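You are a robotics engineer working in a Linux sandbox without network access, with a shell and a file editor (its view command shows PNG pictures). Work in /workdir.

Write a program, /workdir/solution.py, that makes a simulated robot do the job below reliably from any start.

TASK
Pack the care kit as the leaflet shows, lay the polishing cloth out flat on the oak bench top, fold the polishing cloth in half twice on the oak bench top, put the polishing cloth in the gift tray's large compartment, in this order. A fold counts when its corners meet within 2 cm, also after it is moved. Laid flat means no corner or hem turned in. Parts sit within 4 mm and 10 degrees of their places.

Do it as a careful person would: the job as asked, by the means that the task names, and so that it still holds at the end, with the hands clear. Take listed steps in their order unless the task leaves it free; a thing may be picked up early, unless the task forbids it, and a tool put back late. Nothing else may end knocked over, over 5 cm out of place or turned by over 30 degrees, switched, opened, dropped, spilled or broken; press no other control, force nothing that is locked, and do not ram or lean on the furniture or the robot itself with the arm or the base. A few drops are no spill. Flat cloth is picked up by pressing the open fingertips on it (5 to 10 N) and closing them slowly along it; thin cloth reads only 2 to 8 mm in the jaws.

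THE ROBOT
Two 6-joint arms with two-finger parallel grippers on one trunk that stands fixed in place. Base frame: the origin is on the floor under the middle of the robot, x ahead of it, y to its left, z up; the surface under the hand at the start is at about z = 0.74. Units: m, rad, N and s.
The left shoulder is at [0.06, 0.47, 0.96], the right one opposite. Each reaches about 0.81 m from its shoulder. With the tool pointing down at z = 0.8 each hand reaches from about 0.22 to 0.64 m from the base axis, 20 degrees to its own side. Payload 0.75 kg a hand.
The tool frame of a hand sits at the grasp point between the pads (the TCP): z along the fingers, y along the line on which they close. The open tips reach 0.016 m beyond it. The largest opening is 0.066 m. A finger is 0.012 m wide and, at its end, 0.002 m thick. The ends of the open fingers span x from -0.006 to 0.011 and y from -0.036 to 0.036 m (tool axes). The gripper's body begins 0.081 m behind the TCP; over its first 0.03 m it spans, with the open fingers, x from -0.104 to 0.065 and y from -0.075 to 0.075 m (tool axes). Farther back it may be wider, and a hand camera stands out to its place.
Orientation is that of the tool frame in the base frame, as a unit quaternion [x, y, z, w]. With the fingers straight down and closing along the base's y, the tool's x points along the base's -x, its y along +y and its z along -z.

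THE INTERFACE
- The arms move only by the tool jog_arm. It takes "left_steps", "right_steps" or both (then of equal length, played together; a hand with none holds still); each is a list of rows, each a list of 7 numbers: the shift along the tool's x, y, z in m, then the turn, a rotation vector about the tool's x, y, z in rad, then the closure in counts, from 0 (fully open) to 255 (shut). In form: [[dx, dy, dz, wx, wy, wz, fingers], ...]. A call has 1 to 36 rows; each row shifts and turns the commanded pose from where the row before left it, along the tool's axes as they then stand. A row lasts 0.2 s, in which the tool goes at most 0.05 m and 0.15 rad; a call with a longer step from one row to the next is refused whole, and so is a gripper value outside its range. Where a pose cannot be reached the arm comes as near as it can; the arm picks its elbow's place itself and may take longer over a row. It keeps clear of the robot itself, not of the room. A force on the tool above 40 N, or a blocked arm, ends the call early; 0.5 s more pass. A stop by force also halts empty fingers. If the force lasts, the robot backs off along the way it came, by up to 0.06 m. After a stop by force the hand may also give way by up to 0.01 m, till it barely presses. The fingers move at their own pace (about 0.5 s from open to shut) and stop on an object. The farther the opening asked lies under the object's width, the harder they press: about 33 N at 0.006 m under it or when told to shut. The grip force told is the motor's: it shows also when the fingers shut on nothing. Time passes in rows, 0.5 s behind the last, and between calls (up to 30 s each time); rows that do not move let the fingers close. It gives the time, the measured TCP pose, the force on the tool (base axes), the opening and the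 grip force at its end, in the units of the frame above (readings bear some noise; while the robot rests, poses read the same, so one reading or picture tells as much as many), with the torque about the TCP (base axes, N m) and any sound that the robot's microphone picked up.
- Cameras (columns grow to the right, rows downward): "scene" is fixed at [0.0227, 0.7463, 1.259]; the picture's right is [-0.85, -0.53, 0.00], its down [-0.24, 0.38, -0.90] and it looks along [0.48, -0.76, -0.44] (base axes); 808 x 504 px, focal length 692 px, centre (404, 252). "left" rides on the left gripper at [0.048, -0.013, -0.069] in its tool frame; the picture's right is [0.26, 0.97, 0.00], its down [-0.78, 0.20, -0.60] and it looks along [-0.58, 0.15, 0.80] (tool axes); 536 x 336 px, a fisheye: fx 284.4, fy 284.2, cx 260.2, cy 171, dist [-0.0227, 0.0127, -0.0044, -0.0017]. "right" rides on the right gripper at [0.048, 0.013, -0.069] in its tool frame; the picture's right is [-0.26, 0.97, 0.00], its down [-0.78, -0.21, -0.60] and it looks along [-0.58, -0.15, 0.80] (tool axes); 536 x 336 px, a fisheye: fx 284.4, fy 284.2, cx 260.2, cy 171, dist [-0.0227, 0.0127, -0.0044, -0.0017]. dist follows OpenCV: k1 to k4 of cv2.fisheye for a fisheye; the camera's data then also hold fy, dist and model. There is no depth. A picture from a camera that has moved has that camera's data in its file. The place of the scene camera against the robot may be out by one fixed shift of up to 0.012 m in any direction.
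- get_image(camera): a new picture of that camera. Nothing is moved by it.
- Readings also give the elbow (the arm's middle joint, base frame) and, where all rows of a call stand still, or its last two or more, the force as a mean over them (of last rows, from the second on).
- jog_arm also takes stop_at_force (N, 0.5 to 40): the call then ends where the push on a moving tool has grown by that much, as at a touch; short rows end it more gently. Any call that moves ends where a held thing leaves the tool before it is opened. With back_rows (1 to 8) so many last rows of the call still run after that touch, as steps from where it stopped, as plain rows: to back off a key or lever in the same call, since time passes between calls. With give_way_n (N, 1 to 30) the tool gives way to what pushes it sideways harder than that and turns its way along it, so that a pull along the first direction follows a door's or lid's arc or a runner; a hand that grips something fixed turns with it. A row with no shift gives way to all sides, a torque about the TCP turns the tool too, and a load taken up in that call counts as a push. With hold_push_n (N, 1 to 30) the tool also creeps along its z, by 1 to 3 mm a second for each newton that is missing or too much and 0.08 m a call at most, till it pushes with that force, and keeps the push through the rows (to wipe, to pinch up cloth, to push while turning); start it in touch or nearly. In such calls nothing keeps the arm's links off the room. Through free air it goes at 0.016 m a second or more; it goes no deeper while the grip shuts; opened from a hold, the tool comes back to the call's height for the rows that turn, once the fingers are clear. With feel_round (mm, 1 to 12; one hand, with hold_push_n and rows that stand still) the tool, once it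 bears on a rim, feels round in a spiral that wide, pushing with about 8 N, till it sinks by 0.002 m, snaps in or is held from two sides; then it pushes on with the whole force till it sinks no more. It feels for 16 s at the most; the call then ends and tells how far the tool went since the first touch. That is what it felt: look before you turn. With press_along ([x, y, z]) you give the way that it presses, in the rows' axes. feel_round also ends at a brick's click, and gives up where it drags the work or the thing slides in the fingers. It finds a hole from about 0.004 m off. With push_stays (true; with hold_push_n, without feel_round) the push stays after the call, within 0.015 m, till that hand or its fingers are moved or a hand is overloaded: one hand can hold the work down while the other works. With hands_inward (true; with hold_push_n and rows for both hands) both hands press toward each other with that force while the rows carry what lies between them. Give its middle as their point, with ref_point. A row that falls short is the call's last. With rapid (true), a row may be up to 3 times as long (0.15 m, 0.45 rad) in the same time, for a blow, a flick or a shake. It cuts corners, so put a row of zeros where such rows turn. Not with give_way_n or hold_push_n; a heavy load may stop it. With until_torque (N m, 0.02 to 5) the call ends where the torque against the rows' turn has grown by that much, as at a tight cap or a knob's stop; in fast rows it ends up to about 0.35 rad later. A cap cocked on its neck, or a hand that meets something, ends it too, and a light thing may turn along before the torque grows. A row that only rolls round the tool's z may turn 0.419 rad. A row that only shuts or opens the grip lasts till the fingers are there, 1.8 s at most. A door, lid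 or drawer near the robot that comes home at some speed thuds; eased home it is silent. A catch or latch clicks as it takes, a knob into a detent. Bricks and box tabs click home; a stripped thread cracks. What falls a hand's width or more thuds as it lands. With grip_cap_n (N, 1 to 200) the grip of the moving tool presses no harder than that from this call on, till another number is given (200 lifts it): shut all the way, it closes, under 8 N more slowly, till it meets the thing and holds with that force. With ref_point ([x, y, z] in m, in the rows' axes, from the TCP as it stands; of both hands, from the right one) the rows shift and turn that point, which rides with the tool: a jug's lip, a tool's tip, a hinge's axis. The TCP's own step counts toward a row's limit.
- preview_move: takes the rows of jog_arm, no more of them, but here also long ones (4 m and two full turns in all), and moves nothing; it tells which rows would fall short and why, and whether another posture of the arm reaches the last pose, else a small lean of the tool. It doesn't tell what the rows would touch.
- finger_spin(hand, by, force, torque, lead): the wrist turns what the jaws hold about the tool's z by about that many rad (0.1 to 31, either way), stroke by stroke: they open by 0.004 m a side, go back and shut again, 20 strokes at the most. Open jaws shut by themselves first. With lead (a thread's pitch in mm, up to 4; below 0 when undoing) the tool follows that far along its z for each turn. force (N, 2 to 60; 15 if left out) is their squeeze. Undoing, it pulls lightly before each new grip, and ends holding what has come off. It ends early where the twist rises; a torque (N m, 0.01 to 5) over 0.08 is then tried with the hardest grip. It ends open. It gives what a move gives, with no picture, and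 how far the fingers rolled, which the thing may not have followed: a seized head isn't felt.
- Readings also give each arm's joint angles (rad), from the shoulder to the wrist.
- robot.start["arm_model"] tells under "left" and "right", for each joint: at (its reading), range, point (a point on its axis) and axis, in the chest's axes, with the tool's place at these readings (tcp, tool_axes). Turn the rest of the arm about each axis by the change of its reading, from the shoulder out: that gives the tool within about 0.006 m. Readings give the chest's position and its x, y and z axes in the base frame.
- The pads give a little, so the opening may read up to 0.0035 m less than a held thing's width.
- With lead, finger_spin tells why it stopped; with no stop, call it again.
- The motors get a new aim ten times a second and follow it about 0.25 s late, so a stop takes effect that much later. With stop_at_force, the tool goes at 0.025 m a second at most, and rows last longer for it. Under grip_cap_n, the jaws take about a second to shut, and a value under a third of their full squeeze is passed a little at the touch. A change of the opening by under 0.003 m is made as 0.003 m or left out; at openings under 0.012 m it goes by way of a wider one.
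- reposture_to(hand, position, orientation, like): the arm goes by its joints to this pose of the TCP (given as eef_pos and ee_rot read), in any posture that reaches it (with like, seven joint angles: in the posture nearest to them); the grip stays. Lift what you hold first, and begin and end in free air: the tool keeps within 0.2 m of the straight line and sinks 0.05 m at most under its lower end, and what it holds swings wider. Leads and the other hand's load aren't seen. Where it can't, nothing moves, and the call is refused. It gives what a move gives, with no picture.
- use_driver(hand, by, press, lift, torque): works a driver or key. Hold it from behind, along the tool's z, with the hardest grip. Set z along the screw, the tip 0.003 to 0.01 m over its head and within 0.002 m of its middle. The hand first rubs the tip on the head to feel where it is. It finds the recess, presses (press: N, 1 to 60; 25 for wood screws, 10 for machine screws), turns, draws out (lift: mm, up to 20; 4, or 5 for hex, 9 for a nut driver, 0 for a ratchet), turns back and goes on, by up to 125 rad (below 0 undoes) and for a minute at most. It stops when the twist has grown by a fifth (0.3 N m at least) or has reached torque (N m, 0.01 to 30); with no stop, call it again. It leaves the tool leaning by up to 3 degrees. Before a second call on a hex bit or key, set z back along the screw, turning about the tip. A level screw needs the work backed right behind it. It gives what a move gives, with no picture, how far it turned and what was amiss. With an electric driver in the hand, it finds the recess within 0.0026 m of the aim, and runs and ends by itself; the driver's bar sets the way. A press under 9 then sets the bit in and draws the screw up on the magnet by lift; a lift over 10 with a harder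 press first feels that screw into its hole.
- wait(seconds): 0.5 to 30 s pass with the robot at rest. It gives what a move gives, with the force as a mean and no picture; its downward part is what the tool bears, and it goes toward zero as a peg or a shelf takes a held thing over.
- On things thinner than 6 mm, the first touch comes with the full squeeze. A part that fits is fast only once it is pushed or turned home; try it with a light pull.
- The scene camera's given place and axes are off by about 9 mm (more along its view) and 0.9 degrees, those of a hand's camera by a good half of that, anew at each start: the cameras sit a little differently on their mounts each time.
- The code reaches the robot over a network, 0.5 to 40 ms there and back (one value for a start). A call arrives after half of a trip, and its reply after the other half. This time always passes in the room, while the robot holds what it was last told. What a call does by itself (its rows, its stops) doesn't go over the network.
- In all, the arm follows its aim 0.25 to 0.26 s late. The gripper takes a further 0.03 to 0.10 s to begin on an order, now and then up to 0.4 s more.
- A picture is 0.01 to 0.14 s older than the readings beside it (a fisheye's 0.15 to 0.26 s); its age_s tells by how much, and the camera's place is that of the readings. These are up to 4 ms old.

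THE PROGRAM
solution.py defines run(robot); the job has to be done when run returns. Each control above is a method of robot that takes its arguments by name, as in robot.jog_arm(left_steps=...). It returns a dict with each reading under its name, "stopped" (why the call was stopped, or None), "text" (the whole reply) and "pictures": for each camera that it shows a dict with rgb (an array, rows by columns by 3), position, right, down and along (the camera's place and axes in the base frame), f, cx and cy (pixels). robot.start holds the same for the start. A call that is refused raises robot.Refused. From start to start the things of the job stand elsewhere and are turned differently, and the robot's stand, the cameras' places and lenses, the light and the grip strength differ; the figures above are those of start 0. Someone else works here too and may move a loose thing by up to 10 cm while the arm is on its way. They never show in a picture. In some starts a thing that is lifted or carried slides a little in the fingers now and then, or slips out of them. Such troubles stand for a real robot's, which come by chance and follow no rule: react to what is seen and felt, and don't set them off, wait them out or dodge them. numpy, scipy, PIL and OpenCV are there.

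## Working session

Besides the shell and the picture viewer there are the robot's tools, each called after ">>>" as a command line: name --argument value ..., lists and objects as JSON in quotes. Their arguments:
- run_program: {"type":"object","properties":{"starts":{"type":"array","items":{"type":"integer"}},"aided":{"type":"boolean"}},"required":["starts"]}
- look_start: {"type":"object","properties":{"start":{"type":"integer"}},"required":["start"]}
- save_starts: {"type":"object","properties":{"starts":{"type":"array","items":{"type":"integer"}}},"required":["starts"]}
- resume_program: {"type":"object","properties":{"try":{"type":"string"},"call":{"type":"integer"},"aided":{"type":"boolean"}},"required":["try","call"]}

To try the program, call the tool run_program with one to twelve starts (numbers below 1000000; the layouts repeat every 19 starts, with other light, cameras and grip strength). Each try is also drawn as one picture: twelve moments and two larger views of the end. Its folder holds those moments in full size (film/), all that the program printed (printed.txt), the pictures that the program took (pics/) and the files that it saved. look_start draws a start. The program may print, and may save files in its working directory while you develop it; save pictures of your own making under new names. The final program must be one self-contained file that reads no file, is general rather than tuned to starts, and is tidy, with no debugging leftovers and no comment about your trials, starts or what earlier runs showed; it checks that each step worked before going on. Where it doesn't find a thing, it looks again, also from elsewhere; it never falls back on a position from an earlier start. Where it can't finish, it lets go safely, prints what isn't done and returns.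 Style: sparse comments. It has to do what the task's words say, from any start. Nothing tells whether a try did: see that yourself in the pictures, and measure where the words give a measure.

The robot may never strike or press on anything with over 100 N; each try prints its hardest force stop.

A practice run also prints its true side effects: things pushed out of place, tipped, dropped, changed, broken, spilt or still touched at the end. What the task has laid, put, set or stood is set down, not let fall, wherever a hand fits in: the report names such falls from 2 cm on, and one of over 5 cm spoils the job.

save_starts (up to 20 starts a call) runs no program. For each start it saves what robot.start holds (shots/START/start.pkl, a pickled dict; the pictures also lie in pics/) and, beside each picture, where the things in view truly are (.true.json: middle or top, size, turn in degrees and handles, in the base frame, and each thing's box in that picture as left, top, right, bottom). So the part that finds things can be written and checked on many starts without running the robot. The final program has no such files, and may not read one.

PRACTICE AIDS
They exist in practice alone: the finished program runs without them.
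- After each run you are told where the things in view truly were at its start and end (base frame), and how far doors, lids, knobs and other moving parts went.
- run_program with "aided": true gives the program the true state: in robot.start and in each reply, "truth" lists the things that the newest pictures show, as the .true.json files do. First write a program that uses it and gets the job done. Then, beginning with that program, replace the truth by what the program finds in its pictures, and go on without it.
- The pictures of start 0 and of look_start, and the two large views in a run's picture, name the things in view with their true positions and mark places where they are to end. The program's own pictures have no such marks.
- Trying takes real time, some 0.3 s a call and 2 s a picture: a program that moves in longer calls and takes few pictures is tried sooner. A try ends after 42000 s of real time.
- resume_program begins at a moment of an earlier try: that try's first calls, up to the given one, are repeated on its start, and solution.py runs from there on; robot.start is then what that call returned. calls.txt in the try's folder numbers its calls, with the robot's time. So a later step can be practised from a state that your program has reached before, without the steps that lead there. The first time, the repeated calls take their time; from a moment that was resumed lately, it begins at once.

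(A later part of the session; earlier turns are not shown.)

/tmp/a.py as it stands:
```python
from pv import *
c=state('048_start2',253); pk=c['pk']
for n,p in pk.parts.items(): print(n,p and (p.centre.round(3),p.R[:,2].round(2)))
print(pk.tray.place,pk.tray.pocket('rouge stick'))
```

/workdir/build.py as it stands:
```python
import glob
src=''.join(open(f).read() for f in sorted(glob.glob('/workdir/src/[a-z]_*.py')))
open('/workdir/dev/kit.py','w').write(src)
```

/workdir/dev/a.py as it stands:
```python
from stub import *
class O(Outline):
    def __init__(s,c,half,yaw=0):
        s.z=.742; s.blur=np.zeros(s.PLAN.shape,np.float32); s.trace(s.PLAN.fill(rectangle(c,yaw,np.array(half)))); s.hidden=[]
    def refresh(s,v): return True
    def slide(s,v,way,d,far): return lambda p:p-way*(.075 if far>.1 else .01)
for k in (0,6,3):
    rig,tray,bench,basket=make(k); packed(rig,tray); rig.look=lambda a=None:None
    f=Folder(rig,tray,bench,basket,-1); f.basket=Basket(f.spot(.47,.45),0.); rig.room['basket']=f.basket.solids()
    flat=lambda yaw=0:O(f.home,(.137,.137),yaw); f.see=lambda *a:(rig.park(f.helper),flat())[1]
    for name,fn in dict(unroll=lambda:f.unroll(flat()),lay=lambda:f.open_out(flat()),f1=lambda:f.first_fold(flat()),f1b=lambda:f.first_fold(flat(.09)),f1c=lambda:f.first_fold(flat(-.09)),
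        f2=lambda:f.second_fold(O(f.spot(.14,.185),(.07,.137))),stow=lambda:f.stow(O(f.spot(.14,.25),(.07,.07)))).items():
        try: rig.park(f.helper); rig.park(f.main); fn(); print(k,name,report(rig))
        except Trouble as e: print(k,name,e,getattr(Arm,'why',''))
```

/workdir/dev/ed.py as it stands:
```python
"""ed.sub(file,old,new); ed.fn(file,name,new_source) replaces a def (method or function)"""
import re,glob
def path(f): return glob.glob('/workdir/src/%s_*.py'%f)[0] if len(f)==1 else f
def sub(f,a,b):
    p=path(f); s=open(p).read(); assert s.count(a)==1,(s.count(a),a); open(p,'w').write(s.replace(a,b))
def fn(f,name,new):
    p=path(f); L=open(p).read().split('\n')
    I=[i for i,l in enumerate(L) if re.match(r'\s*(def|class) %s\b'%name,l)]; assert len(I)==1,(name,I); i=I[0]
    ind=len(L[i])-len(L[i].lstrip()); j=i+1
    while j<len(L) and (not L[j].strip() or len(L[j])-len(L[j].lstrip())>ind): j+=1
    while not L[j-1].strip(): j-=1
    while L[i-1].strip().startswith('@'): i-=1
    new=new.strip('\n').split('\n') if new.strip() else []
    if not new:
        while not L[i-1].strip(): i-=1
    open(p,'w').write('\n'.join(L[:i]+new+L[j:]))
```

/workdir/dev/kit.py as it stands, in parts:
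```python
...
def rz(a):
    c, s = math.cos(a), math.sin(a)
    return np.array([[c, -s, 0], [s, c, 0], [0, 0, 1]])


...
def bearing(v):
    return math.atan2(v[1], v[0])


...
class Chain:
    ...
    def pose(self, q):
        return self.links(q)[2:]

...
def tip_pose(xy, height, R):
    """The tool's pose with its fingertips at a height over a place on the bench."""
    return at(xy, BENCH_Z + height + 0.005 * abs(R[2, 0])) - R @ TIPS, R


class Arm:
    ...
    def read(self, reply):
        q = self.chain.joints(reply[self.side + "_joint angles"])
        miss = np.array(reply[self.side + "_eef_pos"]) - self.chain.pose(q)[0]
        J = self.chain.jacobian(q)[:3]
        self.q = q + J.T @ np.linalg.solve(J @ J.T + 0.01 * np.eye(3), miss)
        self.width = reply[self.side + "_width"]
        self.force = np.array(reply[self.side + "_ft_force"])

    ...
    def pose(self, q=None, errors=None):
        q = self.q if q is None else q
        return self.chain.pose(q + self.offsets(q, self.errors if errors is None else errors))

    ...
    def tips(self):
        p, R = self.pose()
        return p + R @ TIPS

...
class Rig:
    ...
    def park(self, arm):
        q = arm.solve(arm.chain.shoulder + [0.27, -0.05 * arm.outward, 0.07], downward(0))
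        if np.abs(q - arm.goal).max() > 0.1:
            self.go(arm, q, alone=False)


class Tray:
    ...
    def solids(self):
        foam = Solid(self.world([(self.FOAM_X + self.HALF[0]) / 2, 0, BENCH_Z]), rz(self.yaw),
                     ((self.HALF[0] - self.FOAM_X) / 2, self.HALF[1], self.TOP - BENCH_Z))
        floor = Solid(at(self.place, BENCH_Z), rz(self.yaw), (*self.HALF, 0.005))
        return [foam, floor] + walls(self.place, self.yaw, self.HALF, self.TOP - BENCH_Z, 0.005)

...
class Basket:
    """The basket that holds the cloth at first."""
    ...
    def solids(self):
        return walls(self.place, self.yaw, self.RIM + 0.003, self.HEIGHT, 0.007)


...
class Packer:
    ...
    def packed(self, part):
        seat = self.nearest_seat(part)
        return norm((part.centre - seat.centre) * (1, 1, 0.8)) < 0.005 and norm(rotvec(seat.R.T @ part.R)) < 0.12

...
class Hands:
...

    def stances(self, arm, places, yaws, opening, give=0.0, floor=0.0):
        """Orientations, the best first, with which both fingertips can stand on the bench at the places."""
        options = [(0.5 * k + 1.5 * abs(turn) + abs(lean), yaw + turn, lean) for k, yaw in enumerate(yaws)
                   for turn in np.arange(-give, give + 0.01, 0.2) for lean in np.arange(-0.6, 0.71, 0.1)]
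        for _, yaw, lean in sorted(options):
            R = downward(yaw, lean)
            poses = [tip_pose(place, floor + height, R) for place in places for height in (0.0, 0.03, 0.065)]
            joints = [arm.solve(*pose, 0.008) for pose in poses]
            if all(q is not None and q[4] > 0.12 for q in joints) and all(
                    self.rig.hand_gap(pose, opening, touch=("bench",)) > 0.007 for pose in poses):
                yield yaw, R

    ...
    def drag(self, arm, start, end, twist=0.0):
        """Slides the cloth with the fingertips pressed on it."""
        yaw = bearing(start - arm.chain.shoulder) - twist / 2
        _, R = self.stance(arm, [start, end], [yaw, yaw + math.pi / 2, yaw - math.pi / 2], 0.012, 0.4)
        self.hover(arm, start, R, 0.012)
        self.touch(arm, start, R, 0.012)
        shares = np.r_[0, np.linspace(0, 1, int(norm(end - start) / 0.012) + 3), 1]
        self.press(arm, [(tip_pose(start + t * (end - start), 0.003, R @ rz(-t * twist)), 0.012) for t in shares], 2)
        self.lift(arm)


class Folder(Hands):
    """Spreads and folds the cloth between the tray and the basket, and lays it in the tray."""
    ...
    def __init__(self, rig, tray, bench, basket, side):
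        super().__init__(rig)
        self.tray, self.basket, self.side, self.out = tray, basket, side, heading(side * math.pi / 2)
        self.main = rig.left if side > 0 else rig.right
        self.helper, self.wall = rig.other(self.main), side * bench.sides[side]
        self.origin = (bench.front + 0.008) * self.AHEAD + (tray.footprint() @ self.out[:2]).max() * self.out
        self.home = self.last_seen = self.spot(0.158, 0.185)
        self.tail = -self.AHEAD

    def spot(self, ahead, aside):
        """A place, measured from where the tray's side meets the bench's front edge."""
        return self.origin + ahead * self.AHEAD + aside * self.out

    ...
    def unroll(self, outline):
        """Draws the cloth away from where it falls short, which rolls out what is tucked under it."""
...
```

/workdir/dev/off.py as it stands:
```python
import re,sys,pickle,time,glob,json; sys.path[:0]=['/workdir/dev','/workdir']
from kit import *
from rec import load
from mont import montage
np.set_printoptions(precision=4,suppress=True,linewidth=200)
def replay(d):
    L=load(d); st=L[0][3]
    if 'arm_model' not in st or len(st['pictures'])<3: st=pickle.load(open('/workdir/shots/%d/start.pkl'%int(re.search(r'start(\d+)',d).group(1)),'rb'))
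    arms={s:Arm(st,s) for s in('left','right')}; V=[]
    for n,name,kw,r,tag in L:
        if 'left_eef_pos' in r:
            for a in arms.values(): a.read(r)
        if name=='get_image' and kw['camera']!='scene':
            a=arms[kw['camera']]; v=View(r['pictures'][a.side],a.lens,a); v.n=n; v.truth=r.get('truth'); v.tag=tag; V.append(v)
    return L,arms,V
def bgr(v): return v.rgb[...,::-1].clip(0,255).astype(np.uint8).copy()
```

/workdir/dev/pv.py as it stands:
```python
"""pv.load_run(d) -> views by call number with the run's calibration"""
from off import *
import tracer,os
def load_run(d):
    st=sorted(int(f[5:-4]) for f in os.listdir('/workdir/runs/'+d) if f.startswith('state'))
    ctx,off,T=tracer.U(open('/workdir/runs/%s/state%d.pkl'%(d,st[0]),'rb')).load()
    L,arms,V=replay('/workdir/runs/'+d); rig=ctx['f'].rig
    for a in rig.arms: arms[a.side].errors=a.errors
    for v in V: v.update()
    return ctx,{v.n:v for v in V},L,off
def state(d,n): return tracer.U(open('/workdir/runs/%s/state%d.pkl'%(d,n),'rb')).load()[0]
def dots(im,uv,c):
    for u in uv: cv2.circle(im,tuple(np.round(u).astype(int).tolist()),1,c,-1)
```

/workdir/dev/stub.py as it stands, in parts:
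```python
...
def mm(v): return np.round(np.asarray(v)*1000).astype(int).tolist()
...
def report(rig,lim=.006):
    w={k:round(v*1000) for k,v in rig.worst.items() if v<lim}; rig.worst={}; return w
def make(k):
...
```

```bash
cd /workdir && cat dev/tracer.py && cat dev/stub.py && cat dev/lg.sh dev/acts.sh && cat src/d_rig.py
```

```text
"""dev harness: traces kit methods into log.txt, saves states for resuming"""
import sys,os,re,time,pickle,functools,traceback,io; sys.path[:0]=['/workdir/dev']
import kit
from kit import *
from rec import Rec
np.set_printoptions(precision=4,suppress=True,linewidth=200)
class G: rec=None; depth=0; T={}; off=np.zeros(3); f=None; ctx={}; base=0
def mm(v): return np.round(np.asarray(v)*1000).astype(int).tolist()
def log(*a): print('%4d %4d'%(G.rec.n,G.rec.clock),' '*G.depth,*a,file=G.f,flush=True)
def truth(n):
    for t in G.rec.truth or []: G.T[t['name']]=t
    return G.T.get(n)
def cloth():
    c=truth('polishing cloth')
    return '' if not c else '%s %.2f'%(str(mm(np.array(c['own_corners'])+G.off-[0,0,.74])).replace(' ',''),c['lies_open'])
def start_no(): return int(re.search(r'start(\d+)',os.getcwd()).group(1))
class P(pickle.Pickler):
    def persistent_id(s,o):
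        if isinstance(o,Rec): return 'rec'
        if isinstance(o,View): return 'view'
kit.Lens.__getstate__=lambda s:{k:v for k,v in s.__dict__.items() if k!='grid'}
def _set(s,d): s.__dict__.update(d); s.grid=s.rays(np.dstack(np.meshgrid(np.arange(s.shape[1]),np.arange(s.shape[0]))))
kit.Lens.__setstate__=_set
class U(pickle.Unpickler):
    def persistent_load(s,k): return G.rec if k=='rec' else None
def save():
    with open('state%d.pkl'%G.rec.n,'wb') as f: P(f).dump((G.ctx,G.off,G.T))
def restore(d,n):
    G.ctx,G.off,G.T=U(open('/workdir/runs/%s/state%d.pkl'%(d,n),'rb')).load(); G.rec.n=n; return G.ctx
def begin(robot):
    G.rec=Rec(robot); G.f=open('log.txt','w'); return G.rec
def brief(r):
    if isinstance(r,Outline): return 'share %.2f'%r.share+(' c%s short %d '%(mm(r.centre[:2]),r.shortfall()[0]*1000)+' '.join('(%d,%d a%.1f s%.1f)'%(*mm(c.place[:2]),c.angle,c.score) for c in r.corners) if r.share>.04 else '')
    if isinstance(r,Basket): return '%s %.0f'%(mm(r.place[:2]),math.degrees(r.yaw))
    if isinstance(r,np.ndarray): return str(mm(r)) if r.size<4 else ''
    if isinstance(r,Arm): return r.side
    if isinstance(r,(bool,np.bool_,str)): return str(r)
    if isinstance(r,float): return '%.3f'%r
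    if hasattr(r,'brief'): return r.brief()
    return ''
def trace(cls,names,saving=(),state=cloth):
    for n in names.split():
        def w(fn,n=n):
            @functools.wraps(fn)
            def g(s,*a,**k):
                if n in saving: save()
                n0=G.rec.n; G.depth+=1; tag=G.rec.tag; G.rec.tag=n
                try: r=fn(s,*a,**k)
                except Exception as e:
                    G.depth-=1; G.rec.tag=tag; log('%s@%d'%(n,n0),'RAISED',repr(e)[:110]); raise
                G.depth-=1; G.rec.tag=tag; log('%s@%d'%(n,n0),brief(a[0]) if a and isinstance(a[0],(Arm,str)) else '',brief(r),'w%.1f/%.1f'%tuple(x.width*1000 for x in s.rig.arms),state()); return r
            return g
        setattr(cls,n,w(getattr(cls,n)))
_follow=Rig.follow
def follow(s,tracks,*a,**k):
    for arm,t in tracks.items():
        t=[arm.goal]+list(t)
        if len(t)==2: t=list(np.linspace(t[0],t[1],6))
        t=t[::max(1,len(t)//12)]+t[-1:]
        pts=np.vstack([p+np.vstack([finger_points(round(arm.width,3)),HAND_BODY])@R.T for p,R in map(arm.pose,t)])
        for n,so in s.room.items():
            if n not in('bench','unseen') and so and n not in G.ctx.get('quiet',()):
                g=min(x.gaps(pts).min() for x in so)
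                if g<.003: log('  near',arm.side,n,round(g*1000))
    T={a:[a.goal]+list(tracks.get(a,[a.goal]*len(next(iter(tracks.values()))))) for a in s.arms}
    g=min(s.apart(s.left,a,b) for a,b in list(zip(T[s.left],T[s.right]))[::3])
    if g<0: log('  arms apart',round(g*1000))
    try: return _follow(s,tracks,*a,**k)
    except Stopped as e: log('  stopped',str(e)[:100]); raise
Rig.follow=follow
def guarded(fn):
    def run(robot):
        try: fn(robot)
        except Exception as ex:
            log('EXC',repr(ex),[(f.name,f.lineno) for f in traceback.extract_tb(ex.__traceback__) if f.name!='g'][1:])
    return run
def cached(rig):
    """calibration and bench of starts 0-18 from the stored survey"""
    E,pl,T=pickle.load(open('/workdir/tmp/cal%d.pkl'%start_no(),'rb')); bench,basket=pickle.load(open('/workdir/tmp/bench%d.pkl'%start_no(),'rb'))
    for a in rig.arms: a.errors=E[a.side]
    tray=Tray(pl); G.off=at(pl[:2]-T['gift tray']['centre'][:2],0); G.T=T
    rig.room.update(bench.solids,tray=tray.solids(),basket=basket.solids())
    return tray,bench,basket
def resume(robot,d,n,call=None):
    begin(robot); c=restore(d,n); rig=c['f'].rig
    if call:
        G.rec.n=call
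        for a in rig.arms: a.read(robot.start); a.rest(); a.opening=0 if a.width<.02 else a.width
    return c
def pic(*cs):
    for c in cs or ['scene']: G.rec.get_image(camera=c)
    log('pic',*[mm(a.tips()-[0,0,.74]) for a in G.ctx['f'].rig.arms],cloth())
def stepwise(rig,*cs):
    mv=rig.move
    def move(paths,*a,**k):
        for i in range(len(next(iter(paths.values())))):
            mv({x:p[i:i+1] for x,p in paths.items()},*a,**k); pic(*cs)
    rig.move=move
"""kinematic stand-in: make(k) -> rig,tray,bench,basket ; moves are perfect, problems are printed"""
from off import *
def mm(v): return np.round(np.asarray(v)*1000).astype(int).tolist()
def play(s,rows,trust=0,**o):
    for a in rows: a.q=a.goal.copy(); a.width=a.opening or .003
    s.rows=getattr(s,'rows',0)+len(next(iter(rows.values())))
Rig.play=play
_f=Rig.follow
def follow(s,tracks,*a,**k):
    n=len(next(iter(tracks.values())))
    T={x:np.array([x.goal]+list(tracks.get(x,[x.goal]*n))) for x in s.arms}
    if n==1: T={x:np.linspace(t[0],t[1],10) for x,t in T.items()}
    g=min(s.apart(s.left,p,q) for p,q in list(zip(T[s.left],T[s.right]))[::2]); s.worst['apart']=min(s.worst.get('apart',1),g)
    for arm in tracks:
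        pts=np.vstack([p+np.vstack([finger_points(round(arm.width,3)),HAND_BODY])@R.T for p,R in map(arm.pose,T[arm][::2])])
        for nm,so in s.room.items():
            if nm!='bench' and so: s.worst[nm]=min(s.worst.get(nm,1),min(x.gaps(pts).min() for x in so))
        s.worst['pitch']=min(s.worst.get('pitch',9),np.abs(T[arm][:,4]).min()/10)
    return _f(s,tracks,*a,**k)
Rig.follow=follow
_t=Arm.track
def track(s,poses,q=None,pieces=12):
    r=_t(s,poses,q,pieces)
    if r is None:
        i=next(i for i in range(len(poses)) if _t(s,poses[:i+1],q,pieces) is None); pre=_t(s,poses[:i],q,pieces)
        Arm.why=(s.side,i,mm(poses[i][0]),'from',(pre[-1] if pre else s.goal).round(2),'to',s.solve(*poses[i]))
    return r
Arm.track=track
def report(rig,lim=.006):
    w={k:round(v*1000) for k,v in rig.worst.items() if v<lim}; rig.worst={}; return w
def make(k):
    class R:
        Refused=KeyError
        start=pickle.load(open('/workdir/shots/%d/start.pkl'%k,'rb'))
    rig=Rig(R); rig.worst={}
    E,pl,T=pickle.load(open('/workdir/tmp/cal%d.pkl'%k,'rb')); bench,basket=pickle.load(open('/workdir/tmp/bench%d.pkl'%k,'rb'))
    for a in rig.arms: a.errors=E[a.side]
    tray=Tray(pl); rig.room.update(bench.solids,tray=tray.solids(),basket=basket.solids()); rig.T=T
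    return rig,tray,bench,basket
def packed(rig,tray): rig.room['parts']=[Solid(tray.pocket(n)+UP*h/2,np.eye(3),(0,0,h/2),rad) for n,rad,h in zip(Tray.POCKETS,(.01,.022,.015,.025,.01),(.064,.048,.076,.046,.064))]
def put(arm,pose,opening=0.):
    arm.q=arm.solve(*pose); arm.rest(); arm.opening=opening; arm.width=opening or .003
cat /workdir/runs/$1*/log.txt | cut -c1-${2:-260} | sed 's/(.* s[01]\..)//; s/, /,/g; s/  */ /g; s/stopped in row.*hand)://; s/; the comm.*//'
for d in /workdir/runs/$1; do echo -n "${d##*start}: "; sed -e 's/ w[0-9.]*\/[0-9.]* \[\[.*\]\]//' -e 's/ c\[.*short \([0-9]*\).*)/ sh\1/' -e 's/^ *[0-9]* *[0-9]* *//' -e 's/share//; s/RAISED/!/; s/stopped in row.*hand)://; s/; the commanded.*//' $d/log.txt | grep -v "^open_out@[0-9]* *[0-9.]*$" | cut -c1-${2:-70} | tr '\n' ';' | tr -s ' '; echo; done


class Stopped(Trouble):
    """The robot ended a move early."""


class Rig:
    """Both arms and the cameras."""

    def __init__(self, robot):
        self.robot = robot
        self.left, self.right = self.arms = Arm(robot.start, "left"), Arm(robot.start, "right")
        self.scene_lens = Lens(robot.start["pictures"]["scene"])
        self.room = {"bench": [Solid((0.7, 0, BENCH_Z - 0.1), np.eye(3), (0.6, 1.0, 0.1))],
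                     "trunk": [Solid((0, 0, 0.7), np.eye(3), (0.17, 0.6, 0.135))]}

    def other(self, arm):
        return self.right if arm is self.left else self.left

    def look(self, arm=None):
        name = arm.side if arm else "scene"
        return View(self.robot.get_image(camera=name)["pictures"][name], arm.lens if arm else self.scene_lens, arm)

    def play(self, rows, trust=0.5, **options):
        """Runs jog rows; `trust` is how much of the miss at the end is put down to the commanded pose."""
        count = len(next(iter(rows.values())))
        for i in range(0, count, 36):
            try:
                reply = self.robot.jog_arm(**{a.side + "_steps": r[i:i + 36] for a, r in rows.items()}, **options)
            except self.robot.Refused as refusal:
                reply = dict(self.robot.wait(seconds=0.5), stopped=str(refusal))
            for arm in self.arms:
                arm.read(reply)
            astray = i + 36 >= count and trust and any(arm.astray() for arm in rows)
            if reply["stopped"] or astray:
                for arm in rows:
                    arm.rest()
                raise Stopped(reply["stopped"] or "an arm has not got to its goal")
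        for arm in rows:
            arm.command = arm.chain.pose(arm.goal + arm.lead + trust * (arm.q - arm.goal))

    def follow(self, tracks, speed=0.2, opening=None, still=0, **options):
        """Moves along tracks of joint angles, of one length for both arms, at a limited pace."""
        tracks = {a: np.vstack([a.goal] + list(t)) for a, t in tracks.items()}
        cost = 1e-6
        for arm, track in tracks.items():
            poses = [arm.chain.pose(q) for q in track]
            cost = np.maximum(cost, [max(norm(b[0] - a[0]) / min(0.2 * speed, 0.042), norm(rotvec(a[1].T @ b[1])) / 0.12)
                                     for a, b in zip(poses, poses[1:])])
            cost = np.maximum(cost, np.abs(np.diff(track, axis=0)).max(1) / 0.14)
        clock = np.r_[0, np.cumsum(cost)]
        times = np.linspace(0, clock[-1], math.ceil(clock[-1]) + 1)[1:]
        if clock[-1] > 2 and speed > 0.05:
            times = np.r_[0.3 * times[0], times[:-1], clock[-1] - 0.3 * times[0], clock[-1]]
        rows = {}
        for arm, track in tracks.items():
            steps = np.column_stack([np.interp(times, clock, column) for column in track.T])
            width = arm.opening if opening is None else opening
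            rows[arm] = [arm.row(q, width) for q in list(steps) + [steps[-1]] * still]
        self.play(rows, **options)

    def move(self, paths, speed=0.2, **options):
        """Moves tools in straight lines through lists of poses."""
        tracks = {arm: arm.track(poses) for arm, poses in paths.items()}
        if any(track is None for track in tracks.values()):
            raise Trouble("a pose is out of reach")
        self.follow(tracks, speed, **options)

    def home_in(self, arm, pose, point):
        """Comes down to a pose until a point of the tool reads true; friction then acts alike on the way on down."""
        p, R = pose
        q, back = arm.solve(p, R), arm.solve(p + 0.008 * UP, R)
        if q is None or back is None:
            raise Trouble("a pose is out of reach")
        back += 0.004 * np.sign(back - q)
        for _ in range(4):
            self.play({arm: [arm.row(k, arm.opening) for k in (back, back, (back + q) / 2, q, q)]}, trust=0.6)
            place, facing = arm.pose()
            if norm((place + facing @ point - p - R @ point) * (1, 1, 0.25)) < 0.0011:
                return

    def push(self, arm, rows, force, **options):
        """Runs rows while the tool bears down with a force."""
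        with contextlib.suppress(Stopped):
            self.play({arm: rows}, trust=0, hold_push_n=force, press_along=(-arm.aim()[1][2]).tolist(), **options)
            arm.goal = arm.q.copy()
            p, R = arm.chain.pose(arm.q + arm.lead)
            arm.command = p - 0.003 * UP, R

    def grip(self, arms, opening, rows=1, **options):
        steps = {a: [a.row(a.goal, w) for w in np.linspace(a.opening, opening, rows + 1)[1:]] for a in arms}
        self.play(steps, trust=0.0, **options)

    def gap(self, points, ignore=()):
        """The least distance from points to the known things in the room."""
        return min(solid.gaps(points).min() for name, solids in self.room.items() if name not in ignore
                   for solid in solids)

    def hand_gap(self, pose, opening, ignore=(), touch=()):
        """The room round a hand at a pose; its fingers alone may touch the things named in `touch`."""
        p, R = pose
        return min(self.gap(p + finger_points(round(opening, 3)) @ R.T, (*ignore, *touch)),
                   self.gap(p + HAND_BODY @ R.T, ignore) - 0.003)

    def arm_gap(self, arm, q, opening=None):
        (p, R), opening = arm.pose(q), arm.opening if opening is None else opening
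        points = np.vstack([finger_points(round(opening, 3)), HAND_BODY, arm.load])
        return min(self.gap(p + points @ R.T), self.gap(arm.balls(q)[3:12]) - 0.03)

    def apart(self, arm, q, other_q=None):
        other = self.other(arm)
        offsets = arm.balls(q)[:, None] - other.balls(other.goal if other_q is None else other_q)
        return float(np.linalg.norm(offsets, axis=-1).min()) - 0.07

    def route(self, arm, q, opening):
        """Joint angles by which the arm gets to q clear of the room and the other arm, or None."""
        def raised(q, z, pull):
            p, R = arm.pose(q)
            p = at(p - pull * unit(at(p - arm.chain.shoulder, 0)), max(z, p[2]))
            lifted = arm.solve(p, arm.leaning(p, R))
            return q if lifted is None or np.abs(lifted - q).max() > 1.2 else lifted

        def clear(way):
            track = np.vstack([np.linspace(a, b, int(np.abs((b - a) * [1, 1, 1, 0.4, 0.4, 0.2]).max() / 0.04) + 2)[1:]
                               for a, b in zip(way, way[1:])])
            for k in track:
                p = arm.pose(k)[0]
                need = min([0.018] + [gap - 0.003 + 0.1 * max(0.0, norm(p - place) - 0.04) for place, gap in ends])
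                if self.arm_gap(arm, k, opening) < need or self.apart(arm, k) < between:
                    return None
            return track
        ends = [(arm.pose(k)[0], self.arm_gap(arm, k, opening)) for k in (arm.goal, q)]
        between = min(0.015, self.apart(arm, arm.goal) - 0.003)
        for z, pull in ((0, 0), (0.84, 0), (0.87, 0), (0.9, 0), (0.93, 0), (0.96, 0.06), (0.87, 0.15), (1.05, 0.04), (1.05, 0.15)):
            track = clear([arm.goal, raised(arm.goal, z, pull), raised(q, z, pull), q] if z else [arm.goal, q])
            if track is not None:
                return track
        return None

    def go(self, arm, q, opening=None, speed=0.2, alone=True, **options):
        """Takes an arm through free air to joint angles q; if it works alone, the other one makes way."""
        if q is None:
            raise Trouble("a pose is out of reach")
        widest = max(arm.opening, opening or 0.0, arm.width)
        track = self.route(arm, q, widest)
        if track is None and alone:
            self.park(self.other(arm))
            track = self.route(arm, q, widest)
        if track is None:
            raise Trouble(f"there is no free way for the {arm.side} arm")
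        self.follow({arm: track}, speed, opening, **options)

    def park(self, arm):
        q = arm.solve(arm.chain.shoulder + [0.27, -0.05 * arm.outward, 0.07], downward(0))
        if np.abs(q - arm.goal).max() > 0.1:
            self.go(arm, q, alone=False)
```

```bash
cd /workdir/dev && cat > e.py <<'EOF'
from ed import *
sub('l','(bench.front + 0.008) * self.AHEAD','(max(bench.front, 0.24) + 0.008) * self.AHEAD')
sub('l','def stances(self, arm, places, yaws, opening, give=0.0, floor=0.0):','def stances(self, arm, places, yaws, opening, give=0.0, floor=0.0, twist=0.0):')
sub('l','poses = [tip_pose(place, floor + height, R) for place in places for height in (0.0, 0.03, 0.065)]',
 'poses = [tip_pose(place, floor + height, R @ rz(-k * twist)) for k, place in enumerate(places)\n                     for height in (0.0, 0.03, 0.065)]')
sub('l','yaw - math.pi / 2], 0.012, 0.4)','yaw - math.pi / 2], 0.012, 0.4, twist=twist)')
EOF
python3 e.py && cd .. && python3 build.py && cd dev && python3 a.py
```

```text
0 unroll {}
0 lay {}
0 f1 {}
0 f1b {}
0 f1c {}
0 f2 the cloth's hem cannot be pinched 
0 stow {'tray': 3}
6 unroll {}
6 lay {}
6 f1 {}
6 f1b {}
6 f1c {}
6 f2 the cloth's hem cannot be pinched 
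6 stow {'tray': 5}
3 unroll {'walls': -6}
3 lay {}
3 f1 {}
3 f1b {}
3 f1c {}
3 f2 the cloth's hem cannot be pinched 
3 stow {'tray': 4}
```

```bash
cd /workdir/dev && cat > b.py <<'EOF'
exec(open('a.py').read().split('for k in')[0])
k=3
rig,tray,bench,basket=make(k); packed(rig,tray); rig.look=lambda a=None:None
f=Folder(rig,tray,bench,basket,-1); f.basket=Basket(f.spot(.47,.45),0.); rig.room['basket']=f.basket.solids()
flat=lambda yaw=0:O(f.home,(.137,.137),yaw); f.see=lambda *a:(rig.park(f.helper),flat())[1]
print(f.origin,bench.sides)
for n in 'hover touch press lift'.split():
    def w(fn,n=n):
        def g(s,*a,**k):
            r=fn(s,*a,**k); print(n,report(rig),mm(f.main.tips()),bearing(-f.main.pose()[1][:,0])); return r
        return g
    setattr(Folder,n,w(getattr(Folder,n)))
f.unroll(flat())
EOF
python3 b.py
```

```text
[ 0.248  -0.0299  0.    ] {-1: np.float64(-0.6379999999999997), 1: np.float64(0.8020000000000016)}
hover {} [406, -318, 805] 0.4163291087630093
touch {} [406, -318, 743] 0.41634103346695106
press {} [401, -543, 743] 0.4112488433470236
lift {} [401, -543, 813] 0.4113189371375562
hover {'walls': -6} [510, -222, 805] 0.5043320658347276
touch {} [510, -222, 743] 0.5043438143301266
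press {} [576, -227, 743] 0.5027592761324872
lift {} [576, -227, 813] 0.5027783558526052
```

```bash
cd /workdir/dev && sed -i 's/print(n,report(rig),/print(n,report(rig),round(rig.arm_gap(f.main,f.main.goal),3),f.main.goal.round(2),/' b.py && python3 b.py; cat ../src/c_arm.py
```

```text
[ 0.248  -0.0299  0.    ] {-1: np.float64(-0.6379999999999997), 1: np.float64(0.8020000000000016)}
hover {} 0.065 [0.4  0.35 1.95 0.05 0.82 0.01] [406, -318, 805] 0.4163291087630093
touch {} 0.003 [0.4  0.5  1.97 0.05 0.65 0.01] [406, -318, 743] 0.41634103346695106
press {} 0.003 [-0.22  0.44  2.09  0.05  0.59 -0.6 ] [401, -543, 743] 0.4112488433470236
lift {} 0.018 [-0.22  0.26  2.07  0.05  0.8  -0.6 ] [401, -543, 813] 0.4113189371375562
hover {'walls': -6} 0.065 [0.48 0.73 1.26 0.05 1.13 0.01] [510, -222, 805] 0.5043320658347276
touch {} 0.003 [0.48 0.84 1.29 0.05 1.   0.01] [510, -222, 743] 0.5043438143301266
press {} 0.003 [ 0.42  1.06  0.84  0.05  1.22 -0.05] [576, -227, 743] 0.5027592761324872
lift {} 0.073 [ 0.42  0.96  0.8   0.05  1.37 -0.05] [576, -227, 813] 0.5027783558526052


class Trouble(Exception):
    """A step cannot go on as planned."""


def shell(low, high, step=0.014):
    """Points on the edges of a box and on its face toward the fingertips."""
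    axes = [np.linspace(a, b, math.ceil((b - a) / step) + 1) for a, b in zip(low, high)]
    points = np.array(list(itertools.product(*axes)))
    outer = np.isclose(points, low) | np.isclose(points, high)
    return points[(outer.sum(1) >= 2) | np.isclose(points[:, 2], high[2])]


HAND_BODY = np.vstack([shell((-0.022, -0.075, -0.108), (0.024, 0.075, -0.081)),
                       shell((-0.104, -0.022, -0.138), (-0.06, 0.022, -0.101)),
                       shell((0.035, -0.025, -0.1), (0.065, 0.025, -0.073)),
                       shell((-0.022, -0.03, -0.2), (0.022, 0.03, -0.125), 0.03)])
HAND_BALLS = np.array([[0, y, z] for y in (-0.055, -0.02, 0.02, 0.055) for z in (-0.095, -0.055)]
                      + [[0, -0.02, -0.012], [0, 0.02, -0.012], [-0.08, 0, -0.118], [-0.04, 0, -0.12],
                         [0.045, 0, -0.085], [0, 0, -0.135], [0, 0, -0.17]])
TIPS = np.array([0.0035, 0.0, TIP])


@functools.lru_cache(maxsize=None)
def finger_points(width):
    depths = (0, 0.006, 0.012, 0.02, 0.028, 0.036, 0.045, 0.055, 0.065, 0.075)
    return np.vstack([finger_section(width, side, d) for side in (-1, 1) for d in depths])


def tip_pose(xy, height, R):
    """The tool's pose with its fingertips at a height over a place on the bench."""
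    return at(xy, BENCH_Z + height + 0.005 * abs(R[2, 0])) - R @ TIPS, R


class Arm:
    """One arm and its camera. `errors` holds joint offsets, joint sag, and the camera's shift and turn."""
    SPREAD = np.array([0.03, 0.015, 0.015, 0.06, 0.03, 0.02] + [0.002, 0.002, 0.002] + [0.005] * 3 + [0.006] * 3)
    LAG = np.array([0.002, 0.019, 0.006, 0.0015, 0.003, 0.001])

    def __init__(self, start, side):
        self.side = side
        self.chain = Chain(start["arm_model"][side], np.array(start["chest position"]))
        self.outward = math.copysign(1.0, self.chain.shoulder[1])
        self.errors = np.zeros(len(self.SPREAD))
        self.read(start)
        self.rest()
        self.opening, self.load = OPEN, np.zeros((0, 3))
        picture, (p, R) = start["pictures"][side], self.chain.pose(self.q)
        axes = np.column_stack([picture[k] for k in ("right", "down", "along")])
        self.nominal_mount = R.T @ (picture["position"] - p), Rotation.from_matrix(R.T @ axes).as_matrix()
        self.lens, self.gains = Lens(picture), np.ones(3, np.float32)

    def read(self, reply):
        q = self.chain.joints(reply[self.side + "_joint angles"])
        miss = np.array(reply[self.side + "_eef_pos"]) - self.chain.pose(q)[0]
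        J = self.chain.jacobian(q)[:3]
        self.q = q + J.T @ np.linalg.solve(J @ J.T + 0.01 * np.eye(3), miss)
        self.width = reply[self.side + "_width"]
        self.force = np.array(reply[self.side + "_ft_force"])

    def rest(self):
        """Takes the measured pose as the commanded one."""
        self.goal, self.lead, self.command = self.q.copy(), np.zeros(6), self.chain.pose(self.q)

    def astray(self):
        (p, R), (wanted, facing) = self.pose(), self.aim()
        return norm(p - wanted) > 0.03 or norm(rotvec(R.T @ facing)) > 0.2

    def offsets(self, q, errors):
        bend = np.array([0, math.sin(q[1] + self.chain.crook), math.sin(q[1] + q[2]) - 1, math.sin(q[3]), 0, 0])
        return errors[:6] + bend * np.r_[0, errors[6:9], 0, 0]

    def pose(self, q=None, errors=None):
        q = self.q if q is None else q
        return self.chain.pose(q + self.offsets(q, self.errors if errors is None else errors))

    def aim(self):
        return self.pose(self.goal)

    def solve(self, p, R, slack=0.0):
        q = self.chain.solve(p, R, slack)
        return None if q is None else q - self.offsets(q, self.errors)

    def leaning(self, p, R, slack=0.012):
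        """R, leant away from the shoulder as little as brings the place p into reach."""
        axis = unit(np.cross(at(p - self.chain.shoulder, 0), UP))
        for lean in np.arange(0, 1.3, 0.02):
            leant = rot(axis * lean) @ R
            if self.chain.solve(p, leant, slack) is not None:
                return leant
        return R

    def track(self, poses, q=None, pieces=12):
        """Joint angles along straight lines through the poses, or None where the arm cannot follow."""
        q, track = self.goal if q is None else q, []
        p0, R0 = self.pose(q)
        for p, R in poses:
            turn = rotvec(R0.T @ R)
            for t in np.arange(1, pieces + 1) / pieces:
                before, q = q, self.solve(p0 + t * (p - p0), R0 @ rot(turn * t))
                if q is None or np.abs(q - before).max() > 1.2:
                    return None
                track.append(q)
            p0, R0 = p, R
        return track

    def tips(self):
        p, R = self.pose()
        return p + R @ TIPS

    def upright(self, share=1.0):
        """The tool's orientation with a share of its lean taken out."""
        R = self.aim()[1]
        return blend(R, swing(R[:, 2], -UP) @ R, share)

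    def balls(self, q):
        """The middles of balls of 0.035 m radius that cover the arm and the hand."""
        points, _, p, R = self.chain.links(q + self.offsets(q, self.errors))
        return np.vstack([np.linspace(points[1], points[2], 6)[2:], np.linspace(points[2], points[3], 9)[1:],
                          p + HAND_BALLS @ R.T])

    def mount(self, errors=None):
        e = self.errors if errors is None else errors
        return self.nominal_mount[0] + e[9:12], rot(e[12:15]) @ self.nominal_mount[1]

    def camera(self, q, errors=None):
        (p, R), (m, M) = self.pose(q, errors), self.mount(errors)
        return p + R @ m, R @ M

    def clear_pixels(self, width):
        """The part of the hand camera's picture that its own fingers leave free."""
        clear = (self.lens.grid[..., 2] > 0.5).astype(np.uint8)
        clear[[0, -1]] = clear[:, [0, -1]] = 0
        m, M = self.mount()
        for side in (-1, 1):
            tip, middle, back = (finger_section(width, side, d) for d in (0.0, 0.046, 0.075))
            bulge = np.array([[0, 0, 0], [0, side * 0.014, 0]] * 2)
            for solid in (np.vstack([tip, middle]), np.vstack([middle + bulge, back + bulge * 0.3])):
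                t = np.linspace(0, 1, 6)[:, None, None, None]
                points = (solid[:, None] * t + solid[None] * (1 - t)).reshape(-1, 3)
                hull = cv2.convexHull(np.round(self.lens.pixels((points - m) @ M)).astype(np.int32))
                cv2.fillConvexPoly(clear, hull, 0)
        return cv2.erode(clear, disc(2))

    def facing(self, target, distance, R, ray=(-0.3, 0.0, 0.95)):
        """The tool's place from which its camera has the target ahead of the fingertips."""
        return np.asarray(target, float) - R @ (unit(ray) * distance + self.mount()[0])

    def row(self, q, opening):
        """The jog row to joint angles q; it leads each joint by what its friction holds back."""
        change = np.clip(self.lead + 10 * (q - self.goal), -self.LAG, self.LAG) - self.lead
        p0, R0 = self.command
        for share in (1.0, 0.5, 0.2, 0.0):
            p1, R1 = self.chain.pose(q + self.lead + share * change)
            if norm(p1 - p0) < 0.049:
                break
        shift, turn = R0.T @ (p1 - p0), rotvec(R0.T @ R1)
        shift, turn = shift / max(1.0, norm(shift) / 0.0495), turn / max(1.0, norm(turn) / 0.148)
        self.goal, self.lead, self.opening = q, self.lead + share * change, opening
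        self.command = p0 + R0 @ shift, R0 @ rot(turn)
        return [*map(float, shift), *map(float, turn), round(255 * (1 - opening / OPEN))]
```

```bash
cd /workdir && cp dev/x_cloth.py solution.py
```

```text
(no output)
```

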